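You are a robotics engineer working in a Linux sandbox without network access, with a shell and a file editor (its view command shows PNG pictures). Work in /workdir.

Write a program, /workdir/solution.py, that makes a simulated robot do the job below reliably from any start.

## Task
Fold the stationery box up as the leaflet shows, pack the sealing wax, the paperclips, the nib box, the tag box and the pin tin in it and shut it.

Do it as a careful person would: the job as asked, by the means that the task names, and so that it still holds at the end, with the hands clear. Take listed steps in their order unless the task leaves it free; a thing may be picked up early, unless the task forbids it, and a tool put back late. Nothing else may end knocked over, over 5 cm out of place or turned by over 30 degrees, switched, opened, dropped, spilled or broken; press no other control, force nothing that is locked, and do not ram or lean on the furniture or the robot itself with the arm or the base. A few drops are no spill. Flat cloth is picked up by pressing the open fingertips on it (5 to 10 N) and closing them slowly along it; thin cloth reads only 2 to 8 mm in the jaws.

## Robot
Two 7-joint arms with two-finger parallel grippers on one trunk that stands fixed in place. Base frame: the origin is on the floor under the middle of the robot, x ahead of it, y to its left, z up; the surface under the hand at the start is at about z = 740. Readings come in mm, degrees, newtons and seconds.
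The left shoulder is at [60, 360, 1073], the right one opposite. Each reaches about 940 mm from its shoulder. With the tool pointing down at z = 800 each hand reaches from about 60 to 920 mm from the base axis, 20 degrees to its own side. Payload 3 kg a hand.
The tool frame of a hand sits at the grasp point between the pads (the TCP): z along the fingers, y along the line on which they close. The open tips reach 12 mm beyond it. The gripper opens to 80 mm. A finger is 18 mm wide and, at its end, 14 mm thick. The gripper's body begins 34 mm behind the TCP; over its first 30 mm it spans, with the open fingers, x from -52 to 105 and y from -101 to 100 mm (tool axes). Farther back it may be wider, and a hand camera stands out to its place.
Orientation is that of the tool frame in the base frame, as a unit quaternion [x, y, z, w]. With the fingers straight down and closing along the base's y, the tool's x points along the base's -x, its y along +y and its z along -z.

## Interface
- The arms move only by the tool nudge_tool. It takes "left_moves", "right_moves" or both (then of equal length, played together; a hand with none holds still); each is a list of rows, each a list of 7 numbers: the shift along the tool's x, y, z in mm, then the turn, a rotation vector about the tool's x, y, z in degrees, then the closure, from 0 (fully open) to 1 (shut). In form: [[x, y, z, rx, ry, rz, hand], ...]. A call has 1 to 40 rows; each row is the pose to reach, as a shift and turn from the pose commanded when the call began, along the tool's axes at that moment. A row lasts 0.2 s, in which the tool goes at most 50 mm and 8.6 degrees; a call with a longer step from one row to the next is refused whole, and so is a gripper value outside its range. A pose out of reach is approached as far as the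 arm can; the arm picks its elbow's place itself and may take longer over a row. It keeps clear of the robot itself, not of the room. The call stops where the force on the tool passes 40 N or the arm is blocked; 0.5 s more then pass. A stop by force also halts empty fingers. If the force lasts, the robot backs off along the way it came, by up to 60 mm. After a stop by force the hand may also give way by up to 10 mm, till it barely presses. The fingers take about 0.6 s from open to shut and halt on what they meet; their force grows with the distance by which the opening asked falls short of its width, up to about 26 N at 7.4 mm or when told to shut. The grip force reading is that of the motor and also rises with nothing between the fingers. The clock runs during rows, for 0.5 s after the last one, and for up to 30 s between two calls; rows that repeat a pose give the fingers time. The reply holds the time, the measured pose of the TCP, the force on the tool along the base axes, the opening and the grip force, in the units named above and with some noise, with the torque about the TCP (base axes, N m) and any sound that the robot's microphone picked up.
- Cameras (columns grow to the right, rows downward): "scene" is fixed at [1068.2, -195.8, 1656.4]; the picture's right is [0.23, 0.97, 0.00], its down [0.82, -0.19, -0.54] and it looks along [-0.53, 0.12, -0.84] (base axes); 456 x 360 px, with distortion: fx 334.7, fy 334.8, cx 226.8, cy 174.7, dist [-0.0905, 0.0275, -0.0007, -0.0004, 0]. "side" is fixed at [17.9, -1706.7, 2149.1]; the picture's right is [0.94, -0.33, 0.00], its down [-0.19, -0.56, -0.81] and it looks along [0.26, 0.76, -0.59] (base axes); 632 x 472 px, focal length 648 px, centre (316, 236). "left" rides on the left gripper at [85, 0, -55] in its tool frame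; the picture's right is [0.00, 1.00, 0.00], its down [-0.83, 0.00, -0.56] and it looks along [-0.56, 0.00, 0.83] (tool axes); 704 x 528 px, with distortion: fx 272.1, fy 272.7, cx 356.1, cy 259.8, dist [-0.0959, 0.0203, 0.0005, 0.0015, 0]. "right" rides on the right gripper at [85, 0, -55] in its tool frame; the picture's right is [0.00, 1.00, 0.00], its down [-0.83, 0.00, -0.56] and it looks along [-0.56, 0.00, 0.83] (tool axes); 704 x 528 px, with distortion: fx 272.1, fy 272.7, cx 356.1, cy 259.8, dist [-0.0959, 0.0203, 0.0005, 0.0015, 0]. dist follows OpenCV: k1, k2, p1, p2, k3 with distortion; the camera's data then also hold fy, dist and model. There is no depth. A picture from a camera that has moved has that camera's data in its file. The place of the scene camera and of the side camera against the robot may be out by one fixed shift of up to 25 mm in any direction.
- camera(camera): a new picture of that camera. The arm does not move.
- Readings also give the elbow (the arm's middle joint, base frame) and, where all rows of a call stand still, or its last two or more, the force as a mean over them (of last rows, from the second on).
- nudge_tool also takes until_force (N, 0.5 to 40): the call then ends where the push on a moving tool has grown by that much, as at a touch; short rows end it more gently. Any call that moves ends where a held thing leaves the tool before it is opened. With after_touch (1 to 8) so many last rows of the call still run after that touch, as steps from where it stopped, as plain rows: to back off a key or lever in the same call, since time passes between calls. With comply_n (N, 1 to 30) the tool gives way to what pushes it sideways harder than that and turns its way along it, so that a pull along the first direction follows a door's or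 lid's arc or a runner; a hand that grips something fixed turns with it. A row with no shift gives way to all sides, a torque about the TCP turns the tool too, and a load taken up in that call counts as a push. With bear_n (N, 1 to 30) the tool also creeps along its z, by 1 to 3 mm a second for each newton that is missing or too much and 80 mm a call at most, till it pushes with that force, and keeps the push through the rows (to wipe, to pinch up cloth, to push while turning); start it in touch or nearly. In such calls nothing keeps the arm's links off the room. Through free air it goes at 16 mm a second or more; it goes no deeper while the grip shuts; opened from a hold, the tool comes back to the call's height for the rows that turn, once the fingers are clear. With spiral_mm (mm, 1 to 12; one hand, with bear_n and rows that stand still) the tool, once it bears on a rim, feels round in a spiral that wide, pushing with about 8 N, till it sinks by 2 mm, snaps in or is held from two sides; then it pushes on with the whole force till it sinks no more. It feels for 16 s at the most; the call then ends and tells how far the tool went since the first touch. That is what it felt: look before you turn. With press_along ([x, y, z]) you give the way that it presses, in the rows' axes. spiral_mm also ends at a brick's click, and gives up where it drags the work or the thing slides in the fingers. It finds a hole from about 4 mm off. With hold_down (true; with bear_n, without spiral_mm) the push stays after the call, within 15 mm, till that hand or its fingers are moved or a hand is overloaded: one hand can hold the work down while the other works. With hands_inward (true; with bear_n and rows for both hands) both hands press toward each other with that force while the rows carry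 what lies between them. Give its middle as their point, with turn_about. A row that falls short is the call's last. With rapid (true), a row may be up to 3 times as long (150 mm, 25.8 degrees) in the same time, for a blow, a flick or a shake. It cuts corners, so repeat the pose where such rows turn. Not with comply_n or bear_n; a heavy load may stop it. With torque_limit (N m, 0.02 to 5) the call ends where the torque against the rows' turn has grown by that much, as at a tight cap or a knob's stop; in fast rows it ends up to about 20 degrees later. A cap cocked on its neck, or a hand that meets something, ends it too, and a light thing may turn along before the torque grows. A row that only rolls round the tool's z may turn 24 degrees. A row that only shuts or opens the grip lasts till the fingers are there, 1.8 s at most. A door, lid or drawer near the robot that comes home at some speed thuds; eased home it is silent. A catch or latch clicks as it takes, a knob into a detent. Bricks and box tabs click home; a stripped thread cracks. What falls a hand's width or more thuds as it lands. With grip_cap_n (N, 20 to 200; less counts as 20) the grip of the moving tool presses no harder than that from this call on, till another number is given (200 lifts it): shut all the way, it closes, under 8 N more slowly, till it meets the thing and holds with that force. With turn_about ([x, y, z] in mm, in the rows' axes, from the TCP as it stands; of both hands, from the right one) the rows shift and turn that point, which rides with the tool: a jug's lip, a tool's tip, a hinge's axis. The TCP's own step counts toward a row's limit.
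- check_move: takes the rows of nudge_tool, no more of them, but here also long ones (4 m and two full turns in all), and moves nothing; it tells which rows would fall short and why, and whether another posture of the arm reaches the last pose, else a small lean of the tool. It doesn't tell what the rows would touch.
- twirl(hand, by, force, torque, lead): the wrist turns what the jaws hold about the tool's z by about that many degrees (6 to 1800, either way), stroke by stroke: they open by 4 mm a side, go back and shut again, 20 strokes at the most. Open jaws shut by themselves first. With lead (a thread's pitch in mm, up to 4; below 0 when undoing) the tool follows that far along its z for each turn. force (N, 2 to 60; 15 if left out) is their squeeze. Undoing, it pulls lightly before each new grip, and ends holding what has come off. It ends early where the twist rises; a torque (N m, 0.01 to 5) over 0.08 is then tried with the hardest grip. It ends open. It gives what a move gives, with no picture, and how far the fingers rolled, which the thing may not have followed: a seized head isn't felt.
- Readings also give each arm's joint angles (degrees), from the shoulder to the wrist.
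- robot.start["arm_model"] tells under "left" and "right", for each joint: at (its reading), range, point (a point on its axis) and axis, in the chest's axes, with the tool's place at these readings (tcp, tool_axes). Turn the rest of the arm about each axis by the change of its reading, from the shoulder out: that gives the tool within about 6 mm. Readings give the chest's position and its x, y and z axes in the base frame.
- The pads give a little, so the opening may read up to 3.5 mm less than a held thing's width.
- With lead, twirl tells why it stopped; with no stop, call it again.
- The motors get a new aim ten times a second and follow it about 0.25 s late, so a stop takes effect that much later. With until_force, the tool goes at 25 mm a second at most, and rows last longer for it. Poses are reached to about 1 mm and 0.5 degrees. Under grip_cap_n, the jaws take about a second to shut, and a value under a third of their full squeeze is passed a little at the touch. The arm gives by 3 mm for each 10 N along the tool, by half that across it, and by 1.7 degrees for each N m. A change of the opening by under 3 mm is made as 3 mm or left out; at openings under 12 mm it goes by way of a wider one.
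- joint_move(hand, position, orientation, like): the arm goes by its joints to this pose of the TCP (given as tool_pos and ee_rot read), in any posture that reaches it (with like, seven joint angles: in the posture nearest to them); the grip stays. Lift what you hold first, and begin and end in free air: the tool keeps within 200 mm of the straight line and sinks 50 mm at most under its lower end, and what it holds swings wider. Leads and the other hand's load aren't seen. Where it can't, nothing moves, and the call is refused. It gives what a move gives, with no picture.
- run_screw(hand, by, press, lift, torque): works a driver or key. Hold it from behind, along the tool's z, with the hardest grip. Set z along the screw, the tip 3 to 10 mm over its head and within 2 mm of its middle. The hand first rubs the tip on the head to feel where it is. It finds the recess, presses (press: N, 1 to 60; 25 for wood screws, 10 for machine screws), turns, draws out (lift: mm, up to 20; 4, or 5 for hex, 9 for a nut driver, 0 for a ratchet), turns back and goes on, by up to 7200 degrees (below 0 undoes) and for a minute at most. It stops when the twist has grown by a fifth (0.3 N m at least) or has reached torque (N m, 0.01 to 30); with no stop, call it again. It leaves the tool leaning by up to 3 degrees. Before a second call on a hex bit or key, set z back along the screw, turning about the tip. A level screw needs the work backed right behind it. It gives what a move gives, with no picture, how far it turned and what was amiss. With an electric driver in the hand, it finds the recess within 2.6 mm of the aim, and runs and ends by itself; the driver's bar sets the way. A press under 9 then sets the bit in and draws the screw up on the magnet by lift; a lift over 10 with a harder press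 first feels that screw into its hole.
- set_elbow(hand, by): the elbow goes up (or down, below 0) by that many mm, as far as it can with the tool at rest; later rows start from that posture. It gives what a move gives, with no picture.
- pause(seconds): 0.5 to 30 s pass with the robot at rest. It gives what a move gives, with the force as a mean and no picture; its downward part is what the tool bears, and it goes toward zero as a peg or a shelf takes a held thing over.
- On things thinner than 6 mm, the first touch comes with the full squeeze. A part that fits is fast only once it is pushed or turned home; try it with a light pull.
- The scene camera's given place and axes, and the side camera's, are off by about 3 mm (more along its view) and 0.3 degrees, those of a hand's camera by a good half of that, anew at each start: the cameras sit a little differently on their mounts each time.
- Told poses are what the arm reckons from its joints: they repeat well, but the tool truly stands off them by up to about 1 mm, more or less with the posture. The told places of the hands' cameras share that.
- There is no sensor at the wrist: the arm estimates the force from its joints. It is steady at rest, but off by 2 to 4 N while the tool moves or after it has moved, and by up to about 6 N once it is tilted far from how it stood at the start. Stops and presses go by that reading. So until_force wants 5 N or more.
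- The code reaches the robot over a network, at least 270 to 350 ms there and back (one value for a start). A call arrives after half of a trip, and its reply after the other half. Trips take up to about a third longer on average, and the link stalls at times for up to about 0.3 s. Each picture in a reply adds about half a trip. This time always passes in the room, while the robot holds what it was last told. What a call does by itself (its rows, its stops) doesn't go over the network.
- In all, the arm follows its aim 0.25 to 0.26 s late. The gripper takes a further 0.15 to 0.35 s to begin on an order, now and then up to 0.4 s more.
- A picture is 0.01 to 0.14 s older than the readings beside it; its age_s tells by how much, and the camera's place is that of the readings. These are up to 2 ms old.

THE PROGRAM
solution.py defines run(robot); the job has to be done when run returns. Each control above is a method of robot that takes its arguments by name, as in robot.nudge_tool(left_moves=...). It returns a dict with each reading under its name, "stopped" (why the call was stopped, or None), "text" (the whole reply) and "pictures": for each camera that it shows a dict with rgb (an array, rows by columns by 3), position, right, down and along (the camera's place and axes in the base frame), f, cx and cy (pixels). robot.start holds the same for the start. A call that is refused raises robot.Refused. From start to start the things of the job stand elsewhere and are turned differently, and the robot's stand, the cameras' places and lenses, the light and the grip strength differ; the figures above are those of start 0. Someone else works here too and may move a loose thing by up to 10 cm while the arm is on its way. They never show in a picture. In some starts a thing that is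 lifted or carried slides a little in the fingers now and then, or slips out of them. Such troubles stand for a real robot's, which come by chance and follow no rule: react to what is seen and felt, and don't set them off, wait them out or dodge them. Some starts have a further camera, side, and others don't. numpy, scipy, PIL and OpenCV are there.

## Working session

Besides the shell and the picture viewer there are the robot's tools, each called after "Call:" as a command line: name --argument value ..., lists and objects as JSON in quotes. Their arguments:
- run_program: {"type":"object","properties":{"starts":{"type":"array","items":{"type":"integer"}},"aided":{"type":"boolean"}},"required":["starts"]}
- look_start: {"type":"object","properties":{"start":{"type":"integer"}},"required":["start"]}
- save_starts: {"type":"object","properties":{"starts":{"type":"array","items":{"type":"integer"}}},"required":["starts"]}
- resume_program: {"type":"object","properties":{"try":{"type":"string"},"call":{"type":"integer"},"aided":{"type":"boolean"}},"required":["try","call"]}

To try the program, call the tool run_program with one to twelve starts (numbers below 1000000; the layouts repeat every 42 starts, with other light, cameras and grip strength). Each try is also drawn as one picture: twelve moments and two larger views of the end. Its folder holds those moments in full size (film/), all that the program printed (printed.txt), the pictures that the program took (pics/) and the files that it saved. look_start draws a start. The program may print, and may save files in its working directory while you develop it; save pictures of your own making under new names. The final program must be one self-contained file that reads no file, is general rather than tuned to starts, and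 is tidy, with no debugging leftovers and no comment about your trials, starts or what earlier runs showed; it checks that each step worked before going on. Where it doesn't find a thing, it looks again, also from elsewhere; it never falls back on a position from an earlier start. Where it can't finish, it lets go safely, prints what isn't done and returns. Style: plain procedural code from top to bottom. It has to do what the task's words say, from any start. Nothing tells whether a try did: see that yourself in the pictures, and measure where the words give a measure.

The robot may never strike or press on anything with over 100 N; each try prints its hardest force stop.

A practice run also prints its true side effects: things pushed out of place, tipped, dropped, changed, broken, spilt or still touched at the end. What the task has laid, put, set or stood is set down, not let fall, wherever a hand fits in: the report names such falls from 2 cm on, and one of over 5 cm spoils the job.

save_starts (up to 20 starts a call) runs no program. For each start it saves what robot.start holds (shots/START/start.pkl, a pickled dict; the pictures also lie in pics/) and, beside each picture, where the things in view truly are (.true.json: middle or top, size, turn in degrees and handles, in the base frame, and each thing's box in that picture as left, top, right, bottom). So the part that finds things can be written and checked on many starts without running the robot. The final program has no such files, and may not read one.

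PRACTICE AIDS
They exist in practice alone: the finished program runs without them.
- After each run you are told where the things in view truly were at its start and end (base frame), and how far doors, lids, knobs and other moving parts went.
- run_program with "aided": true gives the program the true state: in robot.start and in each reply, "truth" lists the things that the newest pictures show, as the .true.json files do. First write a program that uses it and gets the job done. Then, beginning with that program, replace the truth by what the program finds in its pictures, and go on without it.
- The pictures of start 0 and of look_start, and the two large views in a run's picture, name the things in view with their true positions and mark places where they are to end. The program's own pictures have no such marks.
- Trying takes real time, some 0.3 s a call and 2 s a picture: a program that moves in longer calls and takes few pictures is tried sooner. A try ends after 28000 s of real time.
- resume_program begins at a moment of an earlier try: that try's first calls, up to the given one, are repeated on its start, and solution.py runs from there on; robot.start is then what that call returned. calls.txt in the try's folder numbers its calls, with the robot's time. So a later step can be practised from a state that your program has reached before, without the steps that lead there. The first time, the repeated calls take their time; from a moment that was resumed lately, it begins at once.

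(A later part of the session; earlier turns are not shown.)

```bash
cd /workdir && grep -n "MARK 276" runs/113_start329/log.txt; awk '/MARK 276/{f=1} f{print} /MARK 306/{exit}' runs/113_start329/log.txt | cut -c1-260
```

```text
258:MARK 276 614s fold [ 1 14  1] [6 9 1]
MARK 276 614s fold [ 1 14  1] [6 9 1]
  277 620s raise_back_wall>hover |l [0.1 345.0 88.6] F[2 0 0] |r [-95.5 -45.8 88.6] F[-2 -1  1] w23 | 
LOOK 279 541.8 -73.6 1.0 ERR -0.5 -0.4 -0.1 0.2s
  280 623s raise_back_wall>pinch |r [-96.2 -46.4 68.0] F[-2 -1  0] w23 | 
  281 625s raise_back_wall>pinch |r [-96.9 -45.8 32.8] F[-2  0  1] w23 | 
  282 627s pinch>set_width |r [-96.7 -45.9 33.1] F[-2  0  2] w3 g30 | 
  283 629s attempt>raise_back_wall |l [-0.1 345.8 23.0] F[ 3 -2 -1] | 
  284 631s attempt>raise_back_wall |r [-96.5 -51.0 37.1] F[-3 -1  1] w3 | 541.6 -74.9 1.1 tilt=7
  285 633s attempt>raise_back_wall |l [-0.1 323.6 20.6] F[ 2 -3  0] | 
  286 636s attempt>raise_back_wall |l [-0.3 318.8 45.3] F[ 1  1 -3] |r [-96.5 -46.7 33.3] F[-2 -3  0] w3 | lid=8
  287 645s attempt>raise_back_wall |l [0.9 105.1 210.1] F[ 3 -1  0] | be-=87 lid=38 flap=2
  288 648s attempt>raise_back_wall |l [1.3 19.4 203.2] F[4 0 0] | be-=89
   ! 288 ['left hand out of reach, approached as far as the arm can: row 13 (row 13: the arm would meet the other arm; short by 8.0 mm and 0.0 degrees)']
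  289 650s raise_back_wall>wait |l [1.4 19.6 203.2] F[ 4 -1  0] |r [-96.4 -46.6 33.4] F[-1 -3  0] w3 | 
A step broke off: out of reach.
  290 652s let_go>set_width |r [-96.4 -46.6 33.4] F[-1 -3  0] w10 g0 | lid=36
  291 654s release>let_go |r [-96.6 -46.7 62.4] F[-3 -1  0] w10 | 542.1 -77.4 0.8
  292 658s look_from_home>go_home |l [3.8 303.7 253.0] F[ 1 -1  0] w80 |r [-3.8 -155.1 252.4] F[-3 -2  1] w80 | 560.9 -224.3 17.9 be-=86 lid=18
  293 660s look_from_home>go_home |l [3.8 303.7 253.0] F[ 2 -1  0] w80 |r [-3.7 -155.0 252.5] F[-3 -2  1] w80 | 
LOOK 295 560.6 -223.3 17.8 back=37 lid=18 ERR -0.4 0.9 -0.1 lid=1 1.3s
MARK 295 660s fold [8 7 1] [ 1 14  1]
DO 295 shove right sealing wax [48.8 -143.1 9.0]
  296 666s shove>come_over |l [119.0 437.9 253.0] F[ 0 -1  1] w80 |r [42.7 -144.4 207.8] F[-1 -1  0] | side+=89 be+=88
  297 669s _>shove |r [43.4 -143.7 52.3] F[-4 -2  2] | back=38
  298 671s shove>lower |r [43.5 -143.8 17.9] F[-5  0 10] | 
  299 673s shove>lower |r [44.3 -144.0 17.9] F[-3  0  4] | 
   ! 299 ["stopped in row 3 (right hand): the force on the tool changed by as much as was asked; the commanded pose now lies on the row's line, as far along as the tool got"]
  300 677s _>shove |r [68.1 -138.9 18.1] F[-5 -2  7] | 
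   ~ 300 sealing wax free [672.0 -333.0 9.0 0.0] was [650.0 -345.0 9.0 0.0]
  301 682s _>look_down |l [118.9 437.8 253.1] F[ 2 -3  0] w80 |r [120.0 -155.5 207.8] F[-3 -2  0] w80 | 
  303 686s _>look_down |l [119.0 437.9 253.1] F[ 0 -1 -1] w80 |r [78.3 -5.5 207.7] F[-2 -1  0] w80 | 
  305 690s _>look_down |l [119.0 437.9 253.1] F[ 2 -1  0] w80 |r [-3.6 -263.4 206.9] F[-3 -2  0] w80 | 
THINGS 306 sealing wax [72.1 -137.5 9.0] yaw170 tilt0 err[0.2 0.7 0.0 0.0] 0.2s
SEEN 306 sealing wax [72.1 -137.5 9.0] yaw170 tilt0 err[0.2 0.7 0.0 0.0] 1.0s
MARK 306 690s down [8 7 0] [-5 -6  2]
```

```bash
cd /workdir && awk '/MARK 303/{f=1} f{print} /MARK 339/{exit}' runs/113_start376/log.txt | cut -c1-260
```

```text
MARK 303 676s fold [-7 21  2] [9 6 0]
  304 682s raise_back_wall>hover |l [-0.2 345.1 89.1] F[ 0 -2  2] |r [-96.1 -45.6 89.2] F[-1  2  2] w24 | 
LOOK 306 640.2 -72.8 5.1 ERR -1.9 -0.9 -0.4 0.2s
  307 685s raise_back_wall>pinch |r [-96.3 -45.5 67.8] F[-1  1  0] w24 | 
  308 687s raise_back_wall>pinch |r [-96.6 -45.1 33.7] F[-1  1  0] w24 | 
  309 690s pinch>set_width |r [-96.4 -45.2 33.3] F[0 1 0] w3 g29 | side-=89
  310 692s attempt>raise_back_wall |l [-0.5 346.1 23.9] F[1 0 1] | 
  311 694s attempt>raise_back_wall |r [-96.6 -49.8 37.7] F[-1  3 -1] w3 | tilt=7
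  312 695s attempt>raise_back_wall |l [-0.8 323.5 20.8] F[-1 -2  0] | 
  313 698s attempt>raise_back_wall |l [-0.4 318.5 44.7] F[-1  1  0] |r [-96.5 -45.6 33.7] F[-2 -1 -1] w3 | lid=8
  314 707s attempt>raise_back_wall |l [0.3 104.1 209.2] F[0 0 1] | lid=75 flap=2
  315 711s attempt>raise_back_wall |l [0.7 10.9 200.3] F[-1 -1  1] | side+=89 back=4
  316 718s attempt>raise_back_wall |l [0.1 305.6 82.8] F[-1 -4  0] | lid=20 flap=1
  317 720s raise_back_wall>set_width |r [-96.6 -45.7 33.5] F[0 1 0] w24 g0 | 
  318 725s look_from_home>go_home |l [-72.7 310.6 252.6] F[ 1 -2  1] w79 |r [-114.7 -147.3 253.5] F[ 1 -1 -1] w80 | lid=22
  319 726s look_from_home>go_home |l [-72.6 310.7 252.6] F[ 1 -2  1] w79 |r [-114.7 -147.3 253.3] F[ 1 -1 -1] w80 | 
LOOK 321 640.6 -73.3 5.0 back=4 lid=23 ERR -0.3 -0.3 -0.2 lid=1 0.6s
MARK 321 726s fold [-6 21  2] [ 4 11  1]
  322 732s raise_back_wall>hover |l [0.9 345.3 89.8] F[-1 -1  1] |r [-96.9 -46.4 88.6] F[1 1 0] w24 | 
LOOK 324 638.9 -74.0 5.0 ERR -2.0 -1.0 -0.2 0.4s
  325 736s raise_back_wall>pinch |r [-96.9 -46.0 67.7] F[-1  2  0] w24 | 
  326 738s raise_back_wall>pinch |r [-97.2 -45.6 33.2] F[-1  1  0] w24 | 
  327 740s pinch>set_width |r [-97.0 -45.9 32.8] F[-1  1  0] w3 g29 | 639.9 -74.0 4.6
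  328 742s attempt>raise_back_wall |l [1.8 345.4 23.2] F[ 1 -3  1] | 
  329 743s attempt>raise_back_wall |r [-97.0 -45.9 32.8] F[0 1 0] w3 | 
  330 744s attempt>raise_back_wall |l [2.6 323.5 22.1] F[1 2 4] | lid=28
  331 748s attempt>raise_back_wall |l [0.7 318.2 44.7] F[-1 -1  0] |r [-97.1 -45.9 32.8] F[ 0  3 -2] w3 | 
  332 757s attempt>raise_back_wall |l [0.8 104.0 210.3] F[ 0 -2  2] | lid=78
  333 761s attempt>raise_back_wall |l [0.9 10.0 201.8] F[-1  0  0] | 
  334 767s attempt>raise_back_wall |l [1.3 305.0 82.8] F[ 0 -2  0] | lid=21
  335 769s raise_back_wall>set_width |r [-97.2 -45.9 32.8] F[-1  2 -1] w24 g0 | tilt=1
  336 774s look_from_home>go_home |l [-72.4 311.8 253.1] F[1 1 1] w80 |r [-113.5 -147.0 252.9] F[-1  0 -1] w80 | lid=25
  337 776s look_from_home>go_home |l [-72.4 311.8 253.1] F[1 1 1] w80 |r [-113.5 -146.9 252.8] F[-1  0 -1] w80 | 
LOOK 339 638.9 -74.3 5.0 back=14 lid=13 ERR -0.6 -0.4 0.3 lid=-12 0.5s
MARK 339 776s fold [-6 21  2] [ 2 13  1]
```

```bash
cd /workdir && awk '/MARK 481/{f=1} f{print}' runs/113_start353/log.txt | cut -c1-260; cat src/40_things.py
```

```text
MARK 481 1128s down [28  2  0] [ 81 -70 -21]
DO 481 pack right nib box [-37.1 -33.9 11.8]
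  482 1134s pick>come_over |l [-32.5 316.0 253.3] F[ 0  0 -2] w79 |r [-37.1 -32.7 207.1] F[ 0 -2  0] w80 | 
  484 1137s pack>pick |r [-36.2 -42.3 62.3] F[0 0 1] w62 | 
  486 1139s pack>pick |r [-35.3 -41.5 46.7] F[-1 -1  1] w62 | 
  487 1142s pick>lower |r [-35.4 -41.7 11.8] F[0 0 1] w62 | 
  488 1143s pick>lower |r [-35.6 -41.6 6.6] F[-1  0  2] w62 | 
  489 1145s pick>set_width |r [-35.5 -41.7 6.7] F[-1  0  2] w54 g21 | 
   = 489 nib box held [-1.2 1.3 6.7 0.0]
  490 1147s pack>carry |l [-32.6 307.5 253.5] F[0 1 0] w79 |r [-35.8 -43.3 37.7] F[ 0  0 -1] w54 | 
  491 1149s pack>lower |r [-36.0 -43.0 12.1] F[-1  1  1] w54 | 
  492 1151s pack>lower |r [-35.7 -42.9 7.1] F[0 0 2] w54 | 
  493 1153s let_go>set_width |r [-35.8 -43.0 7.1] F[0 0 2] w60 g0 | 
   = 493 nib box free [540.0 -112.0 12.0 0.0]
  494 1154s pack>let_go |r [-36.0 -43.2 36.6] F[ 0  0 -1] w60 | 
  495 1160s _>look_down |l [-32.8 306.5 253.0] F[ 1 -1  0] w79 |r [18.9 -43.5 208.2] F[-2  0  1] w80 | 
  497 1163s _>look_down |l [-30.9 436.5 253.0] F[-1  1  1] w79 |r [-65.5 87.1 208.4] F[-1 -2 -1] w80 | 
  499 1167s _>look_down |l [-32.8 299.6 253.4] F[ 1  0 -1] w79 |r [-67.9 -182.4 207.6] F[0 2 0] w80 | 
LOOK 500 576.7 -69.3 0.5 ERR 0.9 -0.1 -0.5 0.8s
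MARK 500 1167s down [18 -3  0] [ 96 -82 -40]
DO 500 pack right pin tin [148.8 -251.5 10.0]
  501 1172s pick>come_over |l [-34.5 299.3 253.4] F[ 0 -1 -1] w79 |r [149.0 -250.4 208.3] F[-2  1  0] w80 | 
  503 1175s pack>pick |r [149.5 -252.9 60.5] F[-1  0  2] w58 | 
  505 1178s pack>pick |r [150.1 -252.6 44.8] F[0 0 1] w58 | 
  506 1180s pick>lower |r [150.4 -253.0 9.8] F[-2  0  1] w58 | 
  507 1182s pick>lower |r [150.2 -253.0 4.8] F[-1  0  1] w58 | 
  508 1184s pick>set_width |r [150.3 -253.1 5.0] F[-1  0  1] w43 g22 | 
   = 508 pin tin held [-0.5 0.9 7.0 0.0]
  509 1190s pack>carry |l [-33.8 392.4 253.2] F[ 1 -1 -1] w79 |r [42.4 41.9 70.3] F[-3 -2  0] w43 | 
  510 1193s pack>lower |r [43.2 41.5 12.2] F[0 1 2] w43 | 
  511 1194s pack>lower |r [42.7 41.7 7.8] F[-1  1  0] w43 | 
  512 1196s let_go>set_width |r [42.6 41.9 7.9] F[-1  0  1] w50 g0 | 
   = 512 pin tin free [618.0 -26.0 13.0 0.0]
  513 1198s pack>let_go |r [42.8 42.3 38.3] F[ 0  1 -1] w50 | 
  514 1204s _>look_down |l [-33.7 392.4 253.2] F[-1 -1 -2] w79 |r [97.5 41.2 208.0] F[-1  0  1] w80 | 
  516 1206s _>look_down |l [-33.2 514.4 253.0] F[ 0 -1 -1] w79 |r [51.4 111.5 208.2] F[-1  0  0] w80 | 
   ! 516 ['right hand out of reach, approached as far as the arm can: row 4 (row 4: joint 1 at its end (1 is at the shoulder); short by 32.0 mm and 0.0 degrees)']
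  517 1208s look_down>wait |l [-33.1 514.8 253.2] F[ 0 -1 -1] w79 |r [51.3 111.5 208.2] F[-1  1  0] w80 | 
Stopped, because out of reach. Not done: packing it, shutting it.
  518 1211s run>go_home |l [-32.8 515.0 253.2] F[ 0  1 -1] w79 |r [-37.9 -159.6 253.0] F[ 0  1 -1] w80 | 
  519 1213s run>go_home |l [-33.5 299.9 251.8] F[ 1  1 -1] w79 |r [-38.0 -159.6 253.0] F[0 1 0] w80 | 
  520 1218s run>go_home | 

# ---------------------------------------------------- things and the table

SHOULDERS = {hand: vec(60, 360 * side, 1073) for hand, side in SIDE_OF.items()}
EASY_REACH = 770
TRAVEL_HEIGHT = 220
CARD_GIVES = 4

# Kept free around the blank: spans toward the robot and toward the lid.
LANES = ((-300, -45), (-100, 200)), ((-45, 45), (-310, 365)), ((45, 190), (-175, 365))


def from_shoulder(hand, points):
    return (points - SHOULDERS[hand]) * vec(1, 1, 0)


def within_reach(hand, pose):
    """Whether the arm reaches the pose with the palm and the camera clear of the table."""
    wrist = (pose.position - SHOULDERS[hand]) @ pose.axes - vec(0, 0, 210)
    stretch = np.hypot(np.hypot(*wrist[:2]) - 88, wrist[2])
    return stretch < 712 and np.vstack(hand_solids(pose)[2:])[:, 2].min() > TABLE + 14


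def survey(ahead=0):
    """Views of the whole table from three poses of each hand."""
    views = []
    for x, y, z, outward in ((480, 250, 350, False), (600, 260, 300, True), (520, 230, 265, False)):
        move_both({hand: [Pose(vec(x + ahead, 60 + side * y, TABLE + z),
                               attitude(side * EY if outward else -EX), 80)]
                   for hand, side in SIDE_OF.items()}, rest=1)
        views += [take_view(hand) for hand in SIDE_OF]
    return views


def find_everything():
    for ahead in (0, -60, 30):
        views = survey(ahead)
        try:
            find_blank(views)
        except Trouble as trouble:
            print(f'Looking again: {trouble}.')
            continue
        find_table(views)
        find_things(views, THINGS)
        if len(job.things) == len(THINGS):
            return
    raise Trouble('the blank or one of the things cannot be found')


def look_from_home(expected=None):
    """Measures the box and the loose things, from further poses if one is not in view."""
    go_home()
    missing = find_things(look(expected), [name for name in THINGS if name not in job.packed])
    if missing:
        missing = find_things(survey(), missing)
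        go_home()
    if missing:
        raise Trouble(f'the {missing[0]} cannot be found')


def look_down(hand, name):
    """Measures, from three poses around the hand's place, how the thing and its neighbours lie."""
    spot, views = job.aim[hand].position, []
    for ahead, outward in ((55, 0), (-30, -130), (-30, 140)):
        position = vec(spot[0] + ahead, spot[1] + SIDE_OF[hand] * outward, TABLE + TRAVEL_HEIGHT)
        reach = from_shoulder(hand, position)
        position += unit(reach) * np.clip(np.linalg.norm(reach), 340, EASY_REACH - 20) - reach
        pose = Pose(position, attitude(-EX), 80)
        move_both({hand: [above(job.aim[hand], TRAVEL_HEIGHT), pose],
                   other(hand): [home_of(other(hand), pose)]}, rest=1)
        views.append(take_view(hand))
    if abs(in_box(spot)[:2]).max() < 130:
        measure_box(views)
    find_things(views, [neighbour for neighbour, state in job.things.items()
                        if np.linalg.norm((frame_of(state)[0] - spot)[:2]) < 130])
    if find_things(views, [name], tumbled=name not in job.packed):
        look_from_home()


def room_for_hand(pose, obstacles, closing=0):
    """How far the hand keeps from the obstacles as it comes straight down to the pose and closes."""
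    solids = zip(hand_solids(pose), hand_solids(raised(pose, 150)),
                 hand_solids(pose._replace(width=pose.width - closing)))
    return room_between(map(np.vstack, solids), obstacles)


def reaching(hand, point, camera):
    """Tool axes for a point on the table: upright, or leaning back if the point is far off."""
    reach = from_shoulder(hand, point)
    inward = -camera @ unit(reach)
    lean = max(np.linalg.norm(reach) - EASY_REACH, 0) / 3.3 / max(abs(inward), 0.1)
    return attitude(camera, camera, np.sign(inward) * min(lean, 34))


def best_grip(hand, name, ways):
    """The best grip on a thing, with the fingers closing along one of those of its axes."""
    middle, thing_axes = frame_of(job.things[name])
    corners, obstacles = solids_of(name, job.things[name])[0], obstacles_to(name)
    if name == 'pin tin':
        cameras, shares = [turn(UP, angle) @ EX for angle in range(0, 360, 10)], [0]
    else:
        cameras = [sign * unit(np.cross(UP, thing_axes[:, way])) for way in ways for sign in (1, -1)
                   if abs(thing_axes[2, way]) < 0.8]
        shares = [0, 0.5, -0.5]
    grips = [Grip(-np.inf, -np.inf, 0, None)]
    for camera, share, spare in product(cameras, shares, (14, 7)):
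        axes = reaching(hand, middle, camera)
        size, span = np.ptp(corners @ axes[:, 1]), np.ptp(corners @ camera)
        comfort = camera @ unit(vec(-1, SIDE_OF[hand], 0))
        if comfort < -0.26 or size + spare > 80:
            continue
        tips = middle + share * (span - 28) * camera + (9 * abs(axes[2, 0]) - 5) * UP
        pose = Pose(tips - axes @ TIP, axes, size + spare)
        if not within_reach(hand, pose):
            continue
        room = room_for_hand(pose, obstacles, spare - 2)
        askew = abs(thing_axes[2] @ np.round(thing_axes.T @ axes[:, 1]))
        score = (20 * min(room, 2) + 5 * min(room, 8) + 10 * comfort + 3 * spare
                 - 60 * abs(axes[2, 0]) - 50 * abs(share) - size / 4 - 40 * askew)
        grips.append(Grip(score, room, size, pose))
    return max(grips, key=lambda grip: grip.score)


def is_level(name):
    return abs(frame_of(job.things[name])[1][2, 2]) > 0.99


def stands_on_edge(name):
    """Whether the thing stands on a narrow side outside the box."""
    middle, axes = frame_of(job.things[name])
    return abs(axes[2, 2]) < 0.3 and abs(in_box(middle)[:2]).max() > SIDE_X


def come_over(hand, pose):
    move_both({hand: [above(job.aim[hand], TRAVEL_HEIGHT), above(pose, TRAVEL_HEIGHT)],
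               other(hand): [home_of(other(hand), pose)]})


def pick(hand, name, ways):
    """Comes down over the thing, looking at it on the way, and grips it."""
    grip = best_grip(hand, name, ways)
    come_over(hand, grip.pose._replace(width=80))
    for height in (55, 40):
        sync(hand)
        state = fit_thing([take_view(hand)], name, [job.things[name]])
        if not state or np.linalg.norm(frame_of(state)[0] - frame_of(job.things[name])[0]) > 12:
            raise Trouble(f'the {name} has moved')
        job.things[name] = state
        grip = best_grip(hand, name, ways)
        if grip.room < job.least_room - 2:
            raise Trouble(f'there is no room for the fingers beside the {name}')
        move(hand, raised(grip.pose, height))
    if lower(hand, grip.pose) > 5:
        job.least_room = min(grip.room + 2, 1)
        raise Trouble(f'a finger met something beside the {name}')
    sizes = vec(grip.size) if is_level(name) else vec(grip.size, *THINGS[name])
    if abs(set_width(hand, 0) + 1 - sizes).min() > 4:
        set_width(hand, grip.pose.width)
        raise Trouble(f'the {name} is not square in the fingers')


def carry(hand, *path):
    move_both({hand: path, other(hand): [home_of(other(hand), path[-1])]}, step=36)
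    sync(hand)
    check_load(hand)


def check_load(hand):
    if measured(hand).width < 14:
        raise Trouble('a thing has slipped from the fingers')


def put_aside(hand, name, busy):
    """Carries the thing low over the table to the nearest free place within easy reach."""
    radius = np.hypot(*THINGS[name][:2]) / 2
    reach = np.linalg.norm(from_shoulder(hand, GRID), axis=2)
    lacking = np.max([radius + 12 - distance_to(busy), radius + 20 - job.to_edge,
                      radius + 30 - distance_to(footprint(others_than(name))),
                      130 - job.to_obstacle, 380 - reach, reach + 40 - EASY_REACH,
                      150 - SIDE_OF[hand] * GRID[..., 1], np.zeros(reach.shape)], axis=0)
    way = np.linalg.norm(GRID - frame_of(job.things[name])[0], axis=2)
    place = GRID.reshape(-1, 3)[np.argmin(50 * lacking + way)] + THINGS[name][2] / 2 * UP
    pick(hand, name, (0, 1, 2))
    start = job.aim[hand]
    end = start._replace(position=start.position + place - frame_of(job.things[name])[0])
    hanging = 0 if is_level(name) else 35
    height = passing_height(start.position, end.position) + hanging
    carry(hand, above(raised(start, 10), height), above(end, height), raised(end, 20 + hanging))
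    lower(hand, end)
    let_go(hand)


def shove(hand, name):
    """Slides the thing under the fingertips to where it is easier to grip, or tips it off its edge."""
    def openness(way):
        to_edge, to_stand = (at_points(chart, corners + 20 * way).min()
                             for chart in (job.to_edge, job.to_obstacle))
        reach = np.linalg.norm(from_shoulder(hand, middle + 20 * way))
        return 0.1 * to_edge + 0.4 * min(to_stand, 110) - max(reach, EASY_REACH) + sum(
            min(room_between([corners + by * way], obstacles), 25) for by in (6, 12, 20))

    middle, axes = frame_of(job.things[name])
    corners, obstacles = solids_of(name, job.things[name])[0], obstacles_to(name)
    top = corners[:, 2].max()
    if stands_on_edge(name):
        ways = [sign * unit(axes[:, 2] * vec(1, 1, 0)) for sign in (1, -1)]
        behind, depth, stroke = 36, 7, 48
    else:
        ways = [turn(UP, angle) @ EX for angle in range(0, 360, 15)]
        behind, depth, stroke = 5, top - middle[2], 25
    way = max(ways, key=openness)
    cameras = -unit(from_shoulder(hand, middle)), -EX, SIDE_OF[hand] * EY
    poses = [Pose(vec(*middle[:2], top + 9 * abs(tool[2, 0])) - tool @ TIP - behind * way, tool, 0)
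             for tool in (reaching(hand, middle, camera) for camera in cameras)]
    pose = max(poses, key=lambda pose: (within_reach(hand, pose), room_for_hand(pose, obstacles)))
    job.least_room = -CARD_GIVES
    come_over(hand, pose)
    move(hand, raised(pose, 35))
    lower(hand, raised(pose, -depth))
    pressing = raised(job.aim[hand], -2)
    move(hand, pressing, pressing._replace(position=pressing.position + stroke * way), step=2,
         until_force=16)


def handle(hand, name, busy, place=None):
    """Packs the thing, puts it aside or shoves it, whichever can be done; then looks at it."""
    job.packed.discard(name)
    if place is not None and can_pack(hand, name):
        attempt(pack, hand, name, place)
    elif best_grip(hand, name, (0, 1, 2)).room > job.least_room and not stands_on_edge(name):
        attempt(put_aside, hand, name, busy)
    else:
        attempt(shove, hand, name)
    release(hand)
    look_down(hand, name)


def room_for_folding(state):
    """The cells that the card and the hands take up while a blank in that place is folded."""
    flat = {key: state[key] for key in BOX_STEPS}
    lanes = [in_base(flat, [x * near_side() + y * EY for x, y in product(*spans)]) for spans in LANES]
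    return footprint(lanes) | (distance_to(footprint(solids_of('box', flat))) < 35)


def make_room(busy):
    """Puts aside the things that lie in the busy cells."""
    for _ in range(16):
        names = [name for name, state in job.things.items()
                 if (footprint(solids_of(name, state)) & busy).any()]
        if not names:
            return
        name = max(names, key=lambda name: abs(job.things[name]['y']))
        handle('left' if job.things[name]['y'] > 0 else 'right', name, busy)
        go_home()
    raise Trouble('there is no room to fold the box')
```

```bash
cd /workdir && cat dev.py | head -150; for d in runs/113_*; do echo "## $d"; grep -oE "be[+-]=[0-9-]+" $d/log.txt | tr '\n' ' ' | cut -c1-400; echo; done
```

```text
# ======================= practice-only hooks
import pickle, base64, time, sys, traceback
np.set_printoptions(suppress=True,linewidth=200,formatter={'float_kind':lambda x:f'{x:.1f}'})
D=SimpleNamespace(thing={},n=0,truth={},fresh={},looks=[],states={},pics=[],taken=0)
def print(*a):
    with open('log.txt','a') as f: f.write(' '.join(map(str,a))+'\n')
KNOWN={'stops so far'}|{h+k for h in SIDE_OF for k in('_tool_pos','_ee_rot','_force','_still pressing with','_mean force','_moment','_grip_width','_grip_force','_joint angles','_elbow'," joints allow a turn about the tool's z of")}|{'t','chest position','chest axes'}
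NAMES={'left side':'side-','right side':'side+','left front ear':'front ear-','right front ear':'front ear+','left back ear':'back ear-','right back ear':'back ear+','front wall':'front','wall top':'roll','inner wall':'inner','back wall':'back','lid':'lid','lid flap':'flap','left lid wing':'wing-','right lid wing':'wing+'}
def short(k): return {'front ear+':'fe+','front ear-':'fe-','back ear+':'be+','back ear-':'be-'}.get(k,k)
def fmt(s): return ' '.join(f'{short(k)}={v:.0f}' if k not in('x','y','yaw','z') else f'{v:.1f}' for k,v in s.items())
def true_state(tr):
    tr={t['name'].replace('stationery box ',''):t for t in tr.values()}; s={}
    if 'stationery box' in tr:
        c=np.array(tr['stationery box']['centre'][:2]); P={'back wall':(0,81.5),'front wall':(0,-81.5),'left side':(-96.5,0),'right side':(96.5,0)}
        a=np.array([(0,0)]+[P[n] for n in P if n in tr],float); b=np.array([c]+[tr[n]['pivot'][:2] for n in P if n in tr],float); a0=a-a.mean(0);b0=b-b.mean(0)
        yaw=np.degrees(np.arctan2((a0[:,0]*b0[:,1]-a0[:,1]*b0[:,0]).sum(),(a0*b0).sum())) if len(a)>2 else tr['stationery box']['yaw']
        c=b.mean(0)-turn(UP,yaw)[:2,:2]@a.mean(0); s={'x':c[0],'y':c[1],'yaw':yaw}
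        if tr['stationery box']['tilt']: s['tilt']=tr['stationery box']['tilt']
    s.update({NAMES[n]:tr[n]['now'] for n in NAMES if n in tr}); return s
class Proxy:
    def __init__(s,r): s.r=r; s.start=r.start; s.Refused=r.Refused; s.last={}
    def __getattr__(s,name):
        def call(**k):
            r=getattr(s.r,name)(**k); D.n+=1
            tr={t['name']:t for t in r.get('truth') or []}; D.truth.update(tr)
            if name=='camera': D.fresh.update(tr); D.pics.append(D.taken); D.taken+=1; return r
            if name=='check_move': return r
            D.fresh=dict(tr); D.pics=[]
            with open('joints.txt','a') as f: f.write(f"{D.n} {[r[h+k_] for k_ in('_joint angles','_elbow','_tool_pos') for h in SIDE_OF]}\n")
            fr=[f for f in traceback.extract_stack()[:-1] if f.name not in('move','move_both','call','<genexpr>')][-2:]
            line=f"  {D.n} {r['t']:.0f}s {'>'.join(f.name for f in fr)}"
            for h in SIDE_OF:
                f=np.array(r[h+'_force'])
                if (h+'_moves' in k or name=='pause' or np.linalg.norm(f)>32) and hasattr(job,'box'):
                    o,A=frame_of(job.box); R=Rotation.from_quat(r[h+'_ee_rot']).as_matrix()
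                    line+=f" |{h[0]} {A.T@(r[h+'_tool_pos']+12*R[:,2]-o)} F{np.round(A.T@f).astype(int)}"+(f" w{r[h+'_grip_width']:.0f}" if r[h+'_grip_width']>1 else '')+(f" g{r[h+'_grip_force']:.0f}" if fr[-1].name=='set_width' else '')
            st=true_state(tr); ch={k_:v for k_,v in st.items() if abs(v-s.last.get(k_,0))>=1.5}
            if {'x','y','yaw'}&set(ch): ch={**{k_:st[k_] for k_ in('x','y','yaw')},**ch}
            s.last.update(ch); print(line,'|',fmt(ch))
            for n in THINGS:
                if n not in tr: continue
                c=np.array(tr[n]['centre']); h=min(SIDE_OF,key=lambda h:np.linalg.norm(c-r[h+'_tool_pos'])); R=Rotation.from_quat(r[h+'_ee_rot']).as_matrix()
                held=np.linalg.norm(c-r[h+'_tool_pos'])<40 and r[h+'_grip_force']>8 and r[h+'_grip_width']>10
                now=np.array([*(R.T@(c-r[h+'_tool_pos']) if held else c-[0,0,TABLE]),tr[n]['tilt']]); was=D.thing.get(n)
                if was and was[0]==held and abs(now-was[1]).max()<2.5: continue
                if was: print('   ~' if was[0]==held else '   =',D.n,n,'held' if held else 'free',now,*(['was',was[1]] if was[0]==held else []))
                D.thing[n]=held,now
            extra=[l for l in r['text'].split('\n') if l.split(':')[0] not in KNOWN]
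            if extra: print('   !',D.n,[e[:230] for e in extra])
            return r
        return call
def wrap(name):
    def deco(f):
        g=globals()[name]; globals()[name]=lambda *a,**k:f(g,*a,**k)
    return deco
@wrap('take_view')
def _(g,hand):
    v=g(hand); v.k=D.taken-1; v.w=measured(hand).width; return v
def keep(kind,views,**k):
    D.looks.append(dict(kind=kind,n=D.n,pics=[v.k for v in views],widths=[v.w for v in views],truth=dict(D.fresh),tint=job.table_tint,mount=job.mount,**k)); pickle.dump(D.looks,open('looks.pkl','wb'))
@wrap('measure_box')
def _(g,views,expected=None,*a):
    before=dict(job.box); st=true_state(D.fresh); t=time.process_time()
    keep('box',views,before=before,expected=expected,true=st)
    try: r=g(views,expected,*a)
    except Trouble as e:
        print('LOOK failed',e); r=None
        if not USE_TRUTH: raise
    keys=['x','y','yaw',*(expected or {})]
    err={k:(job.box[k]-st[k]+180)%360-180 for k in keys if k in st and k in job.box}
    print(f"LOOK {D.n} {fmt({k:job.box.get(k,0) for k in keys})}"+(f" ERR {fmt(err)}" if err else ''),f'{time.process_time()-t:.1f}s')
    if USE_TRUTH: job.box={**job.box,**(expected or {}),**{k:v for k,v in st.items() if k!='tilt' and(abs(v)>3 or k in job.box)}}
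    return r
@wrap('find_things')
def _(g,views,names,tumbled=False):
    keep('things',views,names=list(names),box=dict(job.box),things=dict(job.things),tumbled=tumbled)
    old={n:dict(s) for n,s in job.things.items()}; t0=time.process_time(); r=g(views,names,tumbled); o=[]
    for n in names:
        if n in r: o.append(n+' MISSING'); continue
        s=job.things[n]; t=D.fresh.get(n); c,A=frame_of(s); tilt=np.degrees(np.arccos(min(abs(A[2,2]),1)))
        e=t and np.array([*(c-t['centre']),tilt-min(t['tilt'],180-t['tilt'])])
        if tumbled or n not in old or np.hypot(s['x']-old[n]['x'],s['y']-old[n]['y'])>6 or (t and abs(e).max()>4): o.append(f"{n} {in_box(c)} yaw{(s['yaw']-job.box['yaw'])%180:.0f} tilt{tilt:.0f}"+(f' err{e}' if t else ''))
    if o: print('SEEN' if tumbled else 'THINGS',D.n,'; '.join(o),f'{time.process_time()-t0:.1f}s')
    return r
@wrap('look_down')
def _(g,*a,**k):
    r=g(*a,**k); mark('down'); return r
for _n in ('pack','put_aside','shove'):
    @wrap(_n)
    def _(g,hand,name,*a,_n=_n):
        print('DO',D.n,_n,hand,name,in_box(frame_of(job.things[name])[0])); return g(hand,name,*a)
def mark(tag):
    print('MARK',D.n,f"{job.reply['t']:.0f}s",tag,*[np.round(job.reply[h+'_joint angles']).astype(int)[[0,2,4]] for h in SIDE_OF])
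    D.states[D.n]={k:(np.float16(v) if isinstance(v,np.ndarray) and v.size>1000 and v.dtype!=bool else v) for k,v in vars(job).items() if k not in('robot','reply','aim')}
    D.states[D.n]['aim']={h:tuple(p) for h,p in job.aim.items()}
    D.states[D.n]=pickle.loads(pickle.dumps(D.states[D.n]))
    pickle.dump(D.states,open('states.pkl','wb'))
@wrap('look_from_home')
def _(g,*a,**k):
    r=g(*a,**k); mark([f.name for f in traceback.extract_stack()][-3]); return r
_run=run
def run(robot):
    try:
        if RESUME is None and 'main' not in globals(): return _run(Proxy(robot))
        p=Proxy(robot)
        if RESUME:
            import zlib
            D.n,st=pickle.loads(zlib.decompress(base64.b64decode(RESUME)))
            if 'left_tool_pos' not in p.start: p.start=p.pause(seconds=.5)
            for n_,s_ in st['things'].items(): s_['z']=max(s_['z'],THINGS[n_][2]/2)
        begin(p)
        if RESUME:
            vars(job).update({k:(np.float64(v) if isinstance(v,np.ndarray) and v.dtype==np.float16 else v) for k,v in st.items()}); job.aim={h:Pose(*v) for h,v in job.aim.items()}
        main()
    except Exception: print(traceback.format_exc())
## runs/113_start329
be+=-18 be+=-37 be+=-16 be-=-22 be-=-28 be-=-13 be-=144 be-=84 be+=148 be+=88 be+=87 be-=88 be+=85 be-=87 be-=89 be-=86 be+=88 be-=88 be-=86 

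## runs/113_start335
be+=-20 be+=-42 be+=-20 be-=-26 be-=-31 be-=-14 be-=147 be-=86 be+=148 be+=87 be+=84 be-=88 be-=88 be-=90 be-=86 

## runs/113_start336
be+=-18 be+=-44 be+=-20 be-=-26 be-=-31 be-=-14 be-=146 be-=86 be+=146 be+=85 be+=87 be-=88 be-=88 be-=90 be-=88 be+=87 be+=85 be-=86 be-=89 be+=87 be-=86 be+=85 be-=89 be+=87 be-=86 be+=85 

## runs/113_start338
be-=-19 be-=-43 be-=-20 be+=-25 be+=-32 be+=-15 be+=144 be+=84 be-=145 be-=85 be+=88 be-=87 be+=88 be+=90 be+=85 

## runs/113_start342
be-=-17 be-=-38 be-=-17 be+=-22 be+=-30 be+=-14 be+=145 be+=85 be-=148 be-=87 be+=88 be-=84 be-=83 be+=88 be+=90 be+=85 be-=86 

## runs/113_start344
be+=-21 be+=-42 be+=-21 be-=-23 be-=-28 be-=-12 be-=145 be-=85 be+=150 be+=88 be+=87 be-=88 be+=83 be-=88 be-=89 be-=86 be+=88 

## runs/113_start349
be+=-17 be+=-32 be+=-14 be-=-22 be-=-30 be-=-14 be-=148 be-=86 be+=146 be+=86 be+=87 be-=88 be-=88 be-=90 be-=86 

## runs/113_start353
be+=-17 be+=-41 be+=-18 be-=-24 be-=-31 be-=-14 be-=148 be-=87 be+=147 be+=86 be+=87 be-=88 be-=88 be-=90 be-=87 

## runs/113_start358
be+=-18 be+=-41 be+=-19 be-=-24 be-=-32 be-=-15 be-=148 be-=87 be+=146 be+=85 be+=87 be-=88 be-=85 be-=88 be-=89 be-=87 

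## runs/113_start362
be+=-17 be+=-38 be+=-17 be-=-25 be-=-31 be-=-14 be-=147 be-=86 be+=146 be+=86 be+=87 be-=88 be-=88 be-=90 be-=86 

## runs/113_start372
be+=-16 be+=-31 be+=-14 be-=-24 be-=-30 be-=-14 be-=147 be-=86 be+=148 be+=87 be+=84 be-=88 be-=88 be-=89 be-=86 

## runs/113_start376
be+=-17 be+=-36 be+=-16 be-=-25 be-=-32 be-=-15 be-=147 be-=86 be+=146 be+=86 be+=84 be-=88 be-=82 be+=83 
```

```bash
cd /workdir && diff src_108/50_fold.py src/50_fold.py
```

```text
59a60
>     job.box.update({held: 0 for held in ('back', 'lid') if held in job.box})
233,234c234,237
< def on_side_wall():
<     return touching(SIDE_X * near_side() + vec(0, -46, 33), attitude(-EY, -EY, 30), 24)
---
> def on_side_wall(lean, tilt=0, width=24):
>     """The pose for holding the near side, with the box tipped that far over its front edge."""
>     grip = turn(EX, tilt) @ vec(0, WALL_Y - 46, 33) - WALL_Y * EY
>     return touching(SIDE_X * near_side() + grip, attitude(-EY, -EY, lean + tilt), width)
244,258c247,248
< def lift_lid(hand):
<     """Lifts the lid off the table by a wing, so that a finger can get behind it."""
<     def on_wing(back, lid, lean, inside=24, width=0):
<         return touching(WING_X * near_side() + on_lid(back, lid, 110, inside),
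<                         attitude(EY, EY, lean), width, vec(0, 0, 2))
< 
<     move(hand, above(on_wing(0, 0, 12, width=32), 100))
<     pinch(hand, on_wing(0, 0, 12, width=32))
<     move(hand, on_wing(5, 8, 5), on_wing(15, 15, -3), on_wing(28, 18, -10), on_wing(40, 18, -15),
<          step=8)
<     wait(4)
<     move(hand, on_wing(24, 10, -8), step=8)
<     set_width(hand, 32)
<     move(hand, on_wing(24, 10, -8, 70, 32), above(on_wing(24, 10, -8, 70, 32), 190),
<          above(behind_lid(6, 0, 168), 190))
---
> def raise_back_wall(overhang):
>     """Tips the box forward so that a finger gets under the lid's end, and brings the lid up.
260,261c250,251
< 
< def raise_back_wall():
---
>     A flat flap lengthens the lid by an overhang, and the lid's own crease then gives more.
>     """
263,269c253,264
<     hover({holder: on_side_wall(), hand: above(behind_lid(6, 0, 168), over_the_box())})
<     pinch(holder, on_side_wall())
<     if job.box.get('back', 0) < 12:
<         lift_lid(hand)
<     move(hand, behind_lid(6, 0, 168))
<     move(hand, *(behind_lid(*place) for place in LID_WAY), step=8, rest=3)
<     move(hand, *(behind_lid(*place) for place in LID_WAY[:0:-1]), step=14)
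---
>     outside, under, *way = (behind_lid(back, lid * (1 + overhang / LID_LENGTH), radius + overhang)
>                             for back, lid, radius in ((6, 0, 168), (6, 0, 145), *LID_WAY))
>     hover({holder: on_side_wall(22), hand: above(outside, over_the_box())})
>     pinch(holder, on_side_wall(22))
>     end = on_lid(job.box.get('back', 0), job.box.get('lid', 0), LID_LENGTH + overhang)
>     tilt = np.clip(np.degrees((52 - end[2]) / (WALL_Y + end[1])), 0, 8)
>     move(hand, outside)
>     move(holder, on_side_wall(22, tilt, 0), step=1.5)
>     move(hand, under, step=8)
>     move_both({holder: [on_side_wall(22, 0, 0)], hand: way[:1]}, step=2)
>     move(hand, *way, step=8, rest=3)
>     move(hand, *way[:0:-1], step=14)
272a268,292
> def astride_back_wall(lean):
>     """The pose with one finger on the floor of the box and the other over the lid."""
>     axes = attitude(-near_side(), -EY, lean)
>     return touching(vec(0, 62, CARD), axes, 80, corner(axes, -EY, 80) * vec(0, 1, 1))
> 
> 
> def press_lid_back():
>     hand = hand_at(-EY)
>     hover({hand: astride_back_wall(30)})
>     move(hand, *(raised(astride_back_wall(lean), 4) for lean in (30, 20, 10)), step=15)
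>     press(hand, astride_back_wall(0), 23)
>     wait(2 * SETTING_TIME)
> 
> 
> def rest_lid_on_table():
>     """Leans the lid back till it stays down: wings and flap need the table to be creased against."""
>     for _ in range(4):
>         make_room(room_for_folding(job.box))
>         attempt(press_lid_back)
>         look_from_home({'back': 20, 'lid': 5})
>         if job.box['back'] + job.box['lid'] < 18:
>             return
>     raise Trouble('the lid does not rest on the table')
> 
> 
303a324,326
>     raised_lid, resting_lid = {'back': 40, 'lid': 8}, {'back': 2, 'lid': 3}
>     fold(raise_back_wall, raised_lid, FLAP_LENGTH)
>     rest_lid_on_table()
305,307c328,330
<         fold(fold_wing, {panel_name('wing', out): 91}, out)
<     fold(fold_flap, {'flap': 78})
<     fold(raise_back_wall, {'back': 42, 'lid': 6})
---
>         fold(fold_wing, {panel_name('wing', out): 91, **resting_lid}, out)
>     fold(fold_flap, {'flap': 78, **resting_lid})
>     fold(raise_back_wall, raised_lid, 0)
```

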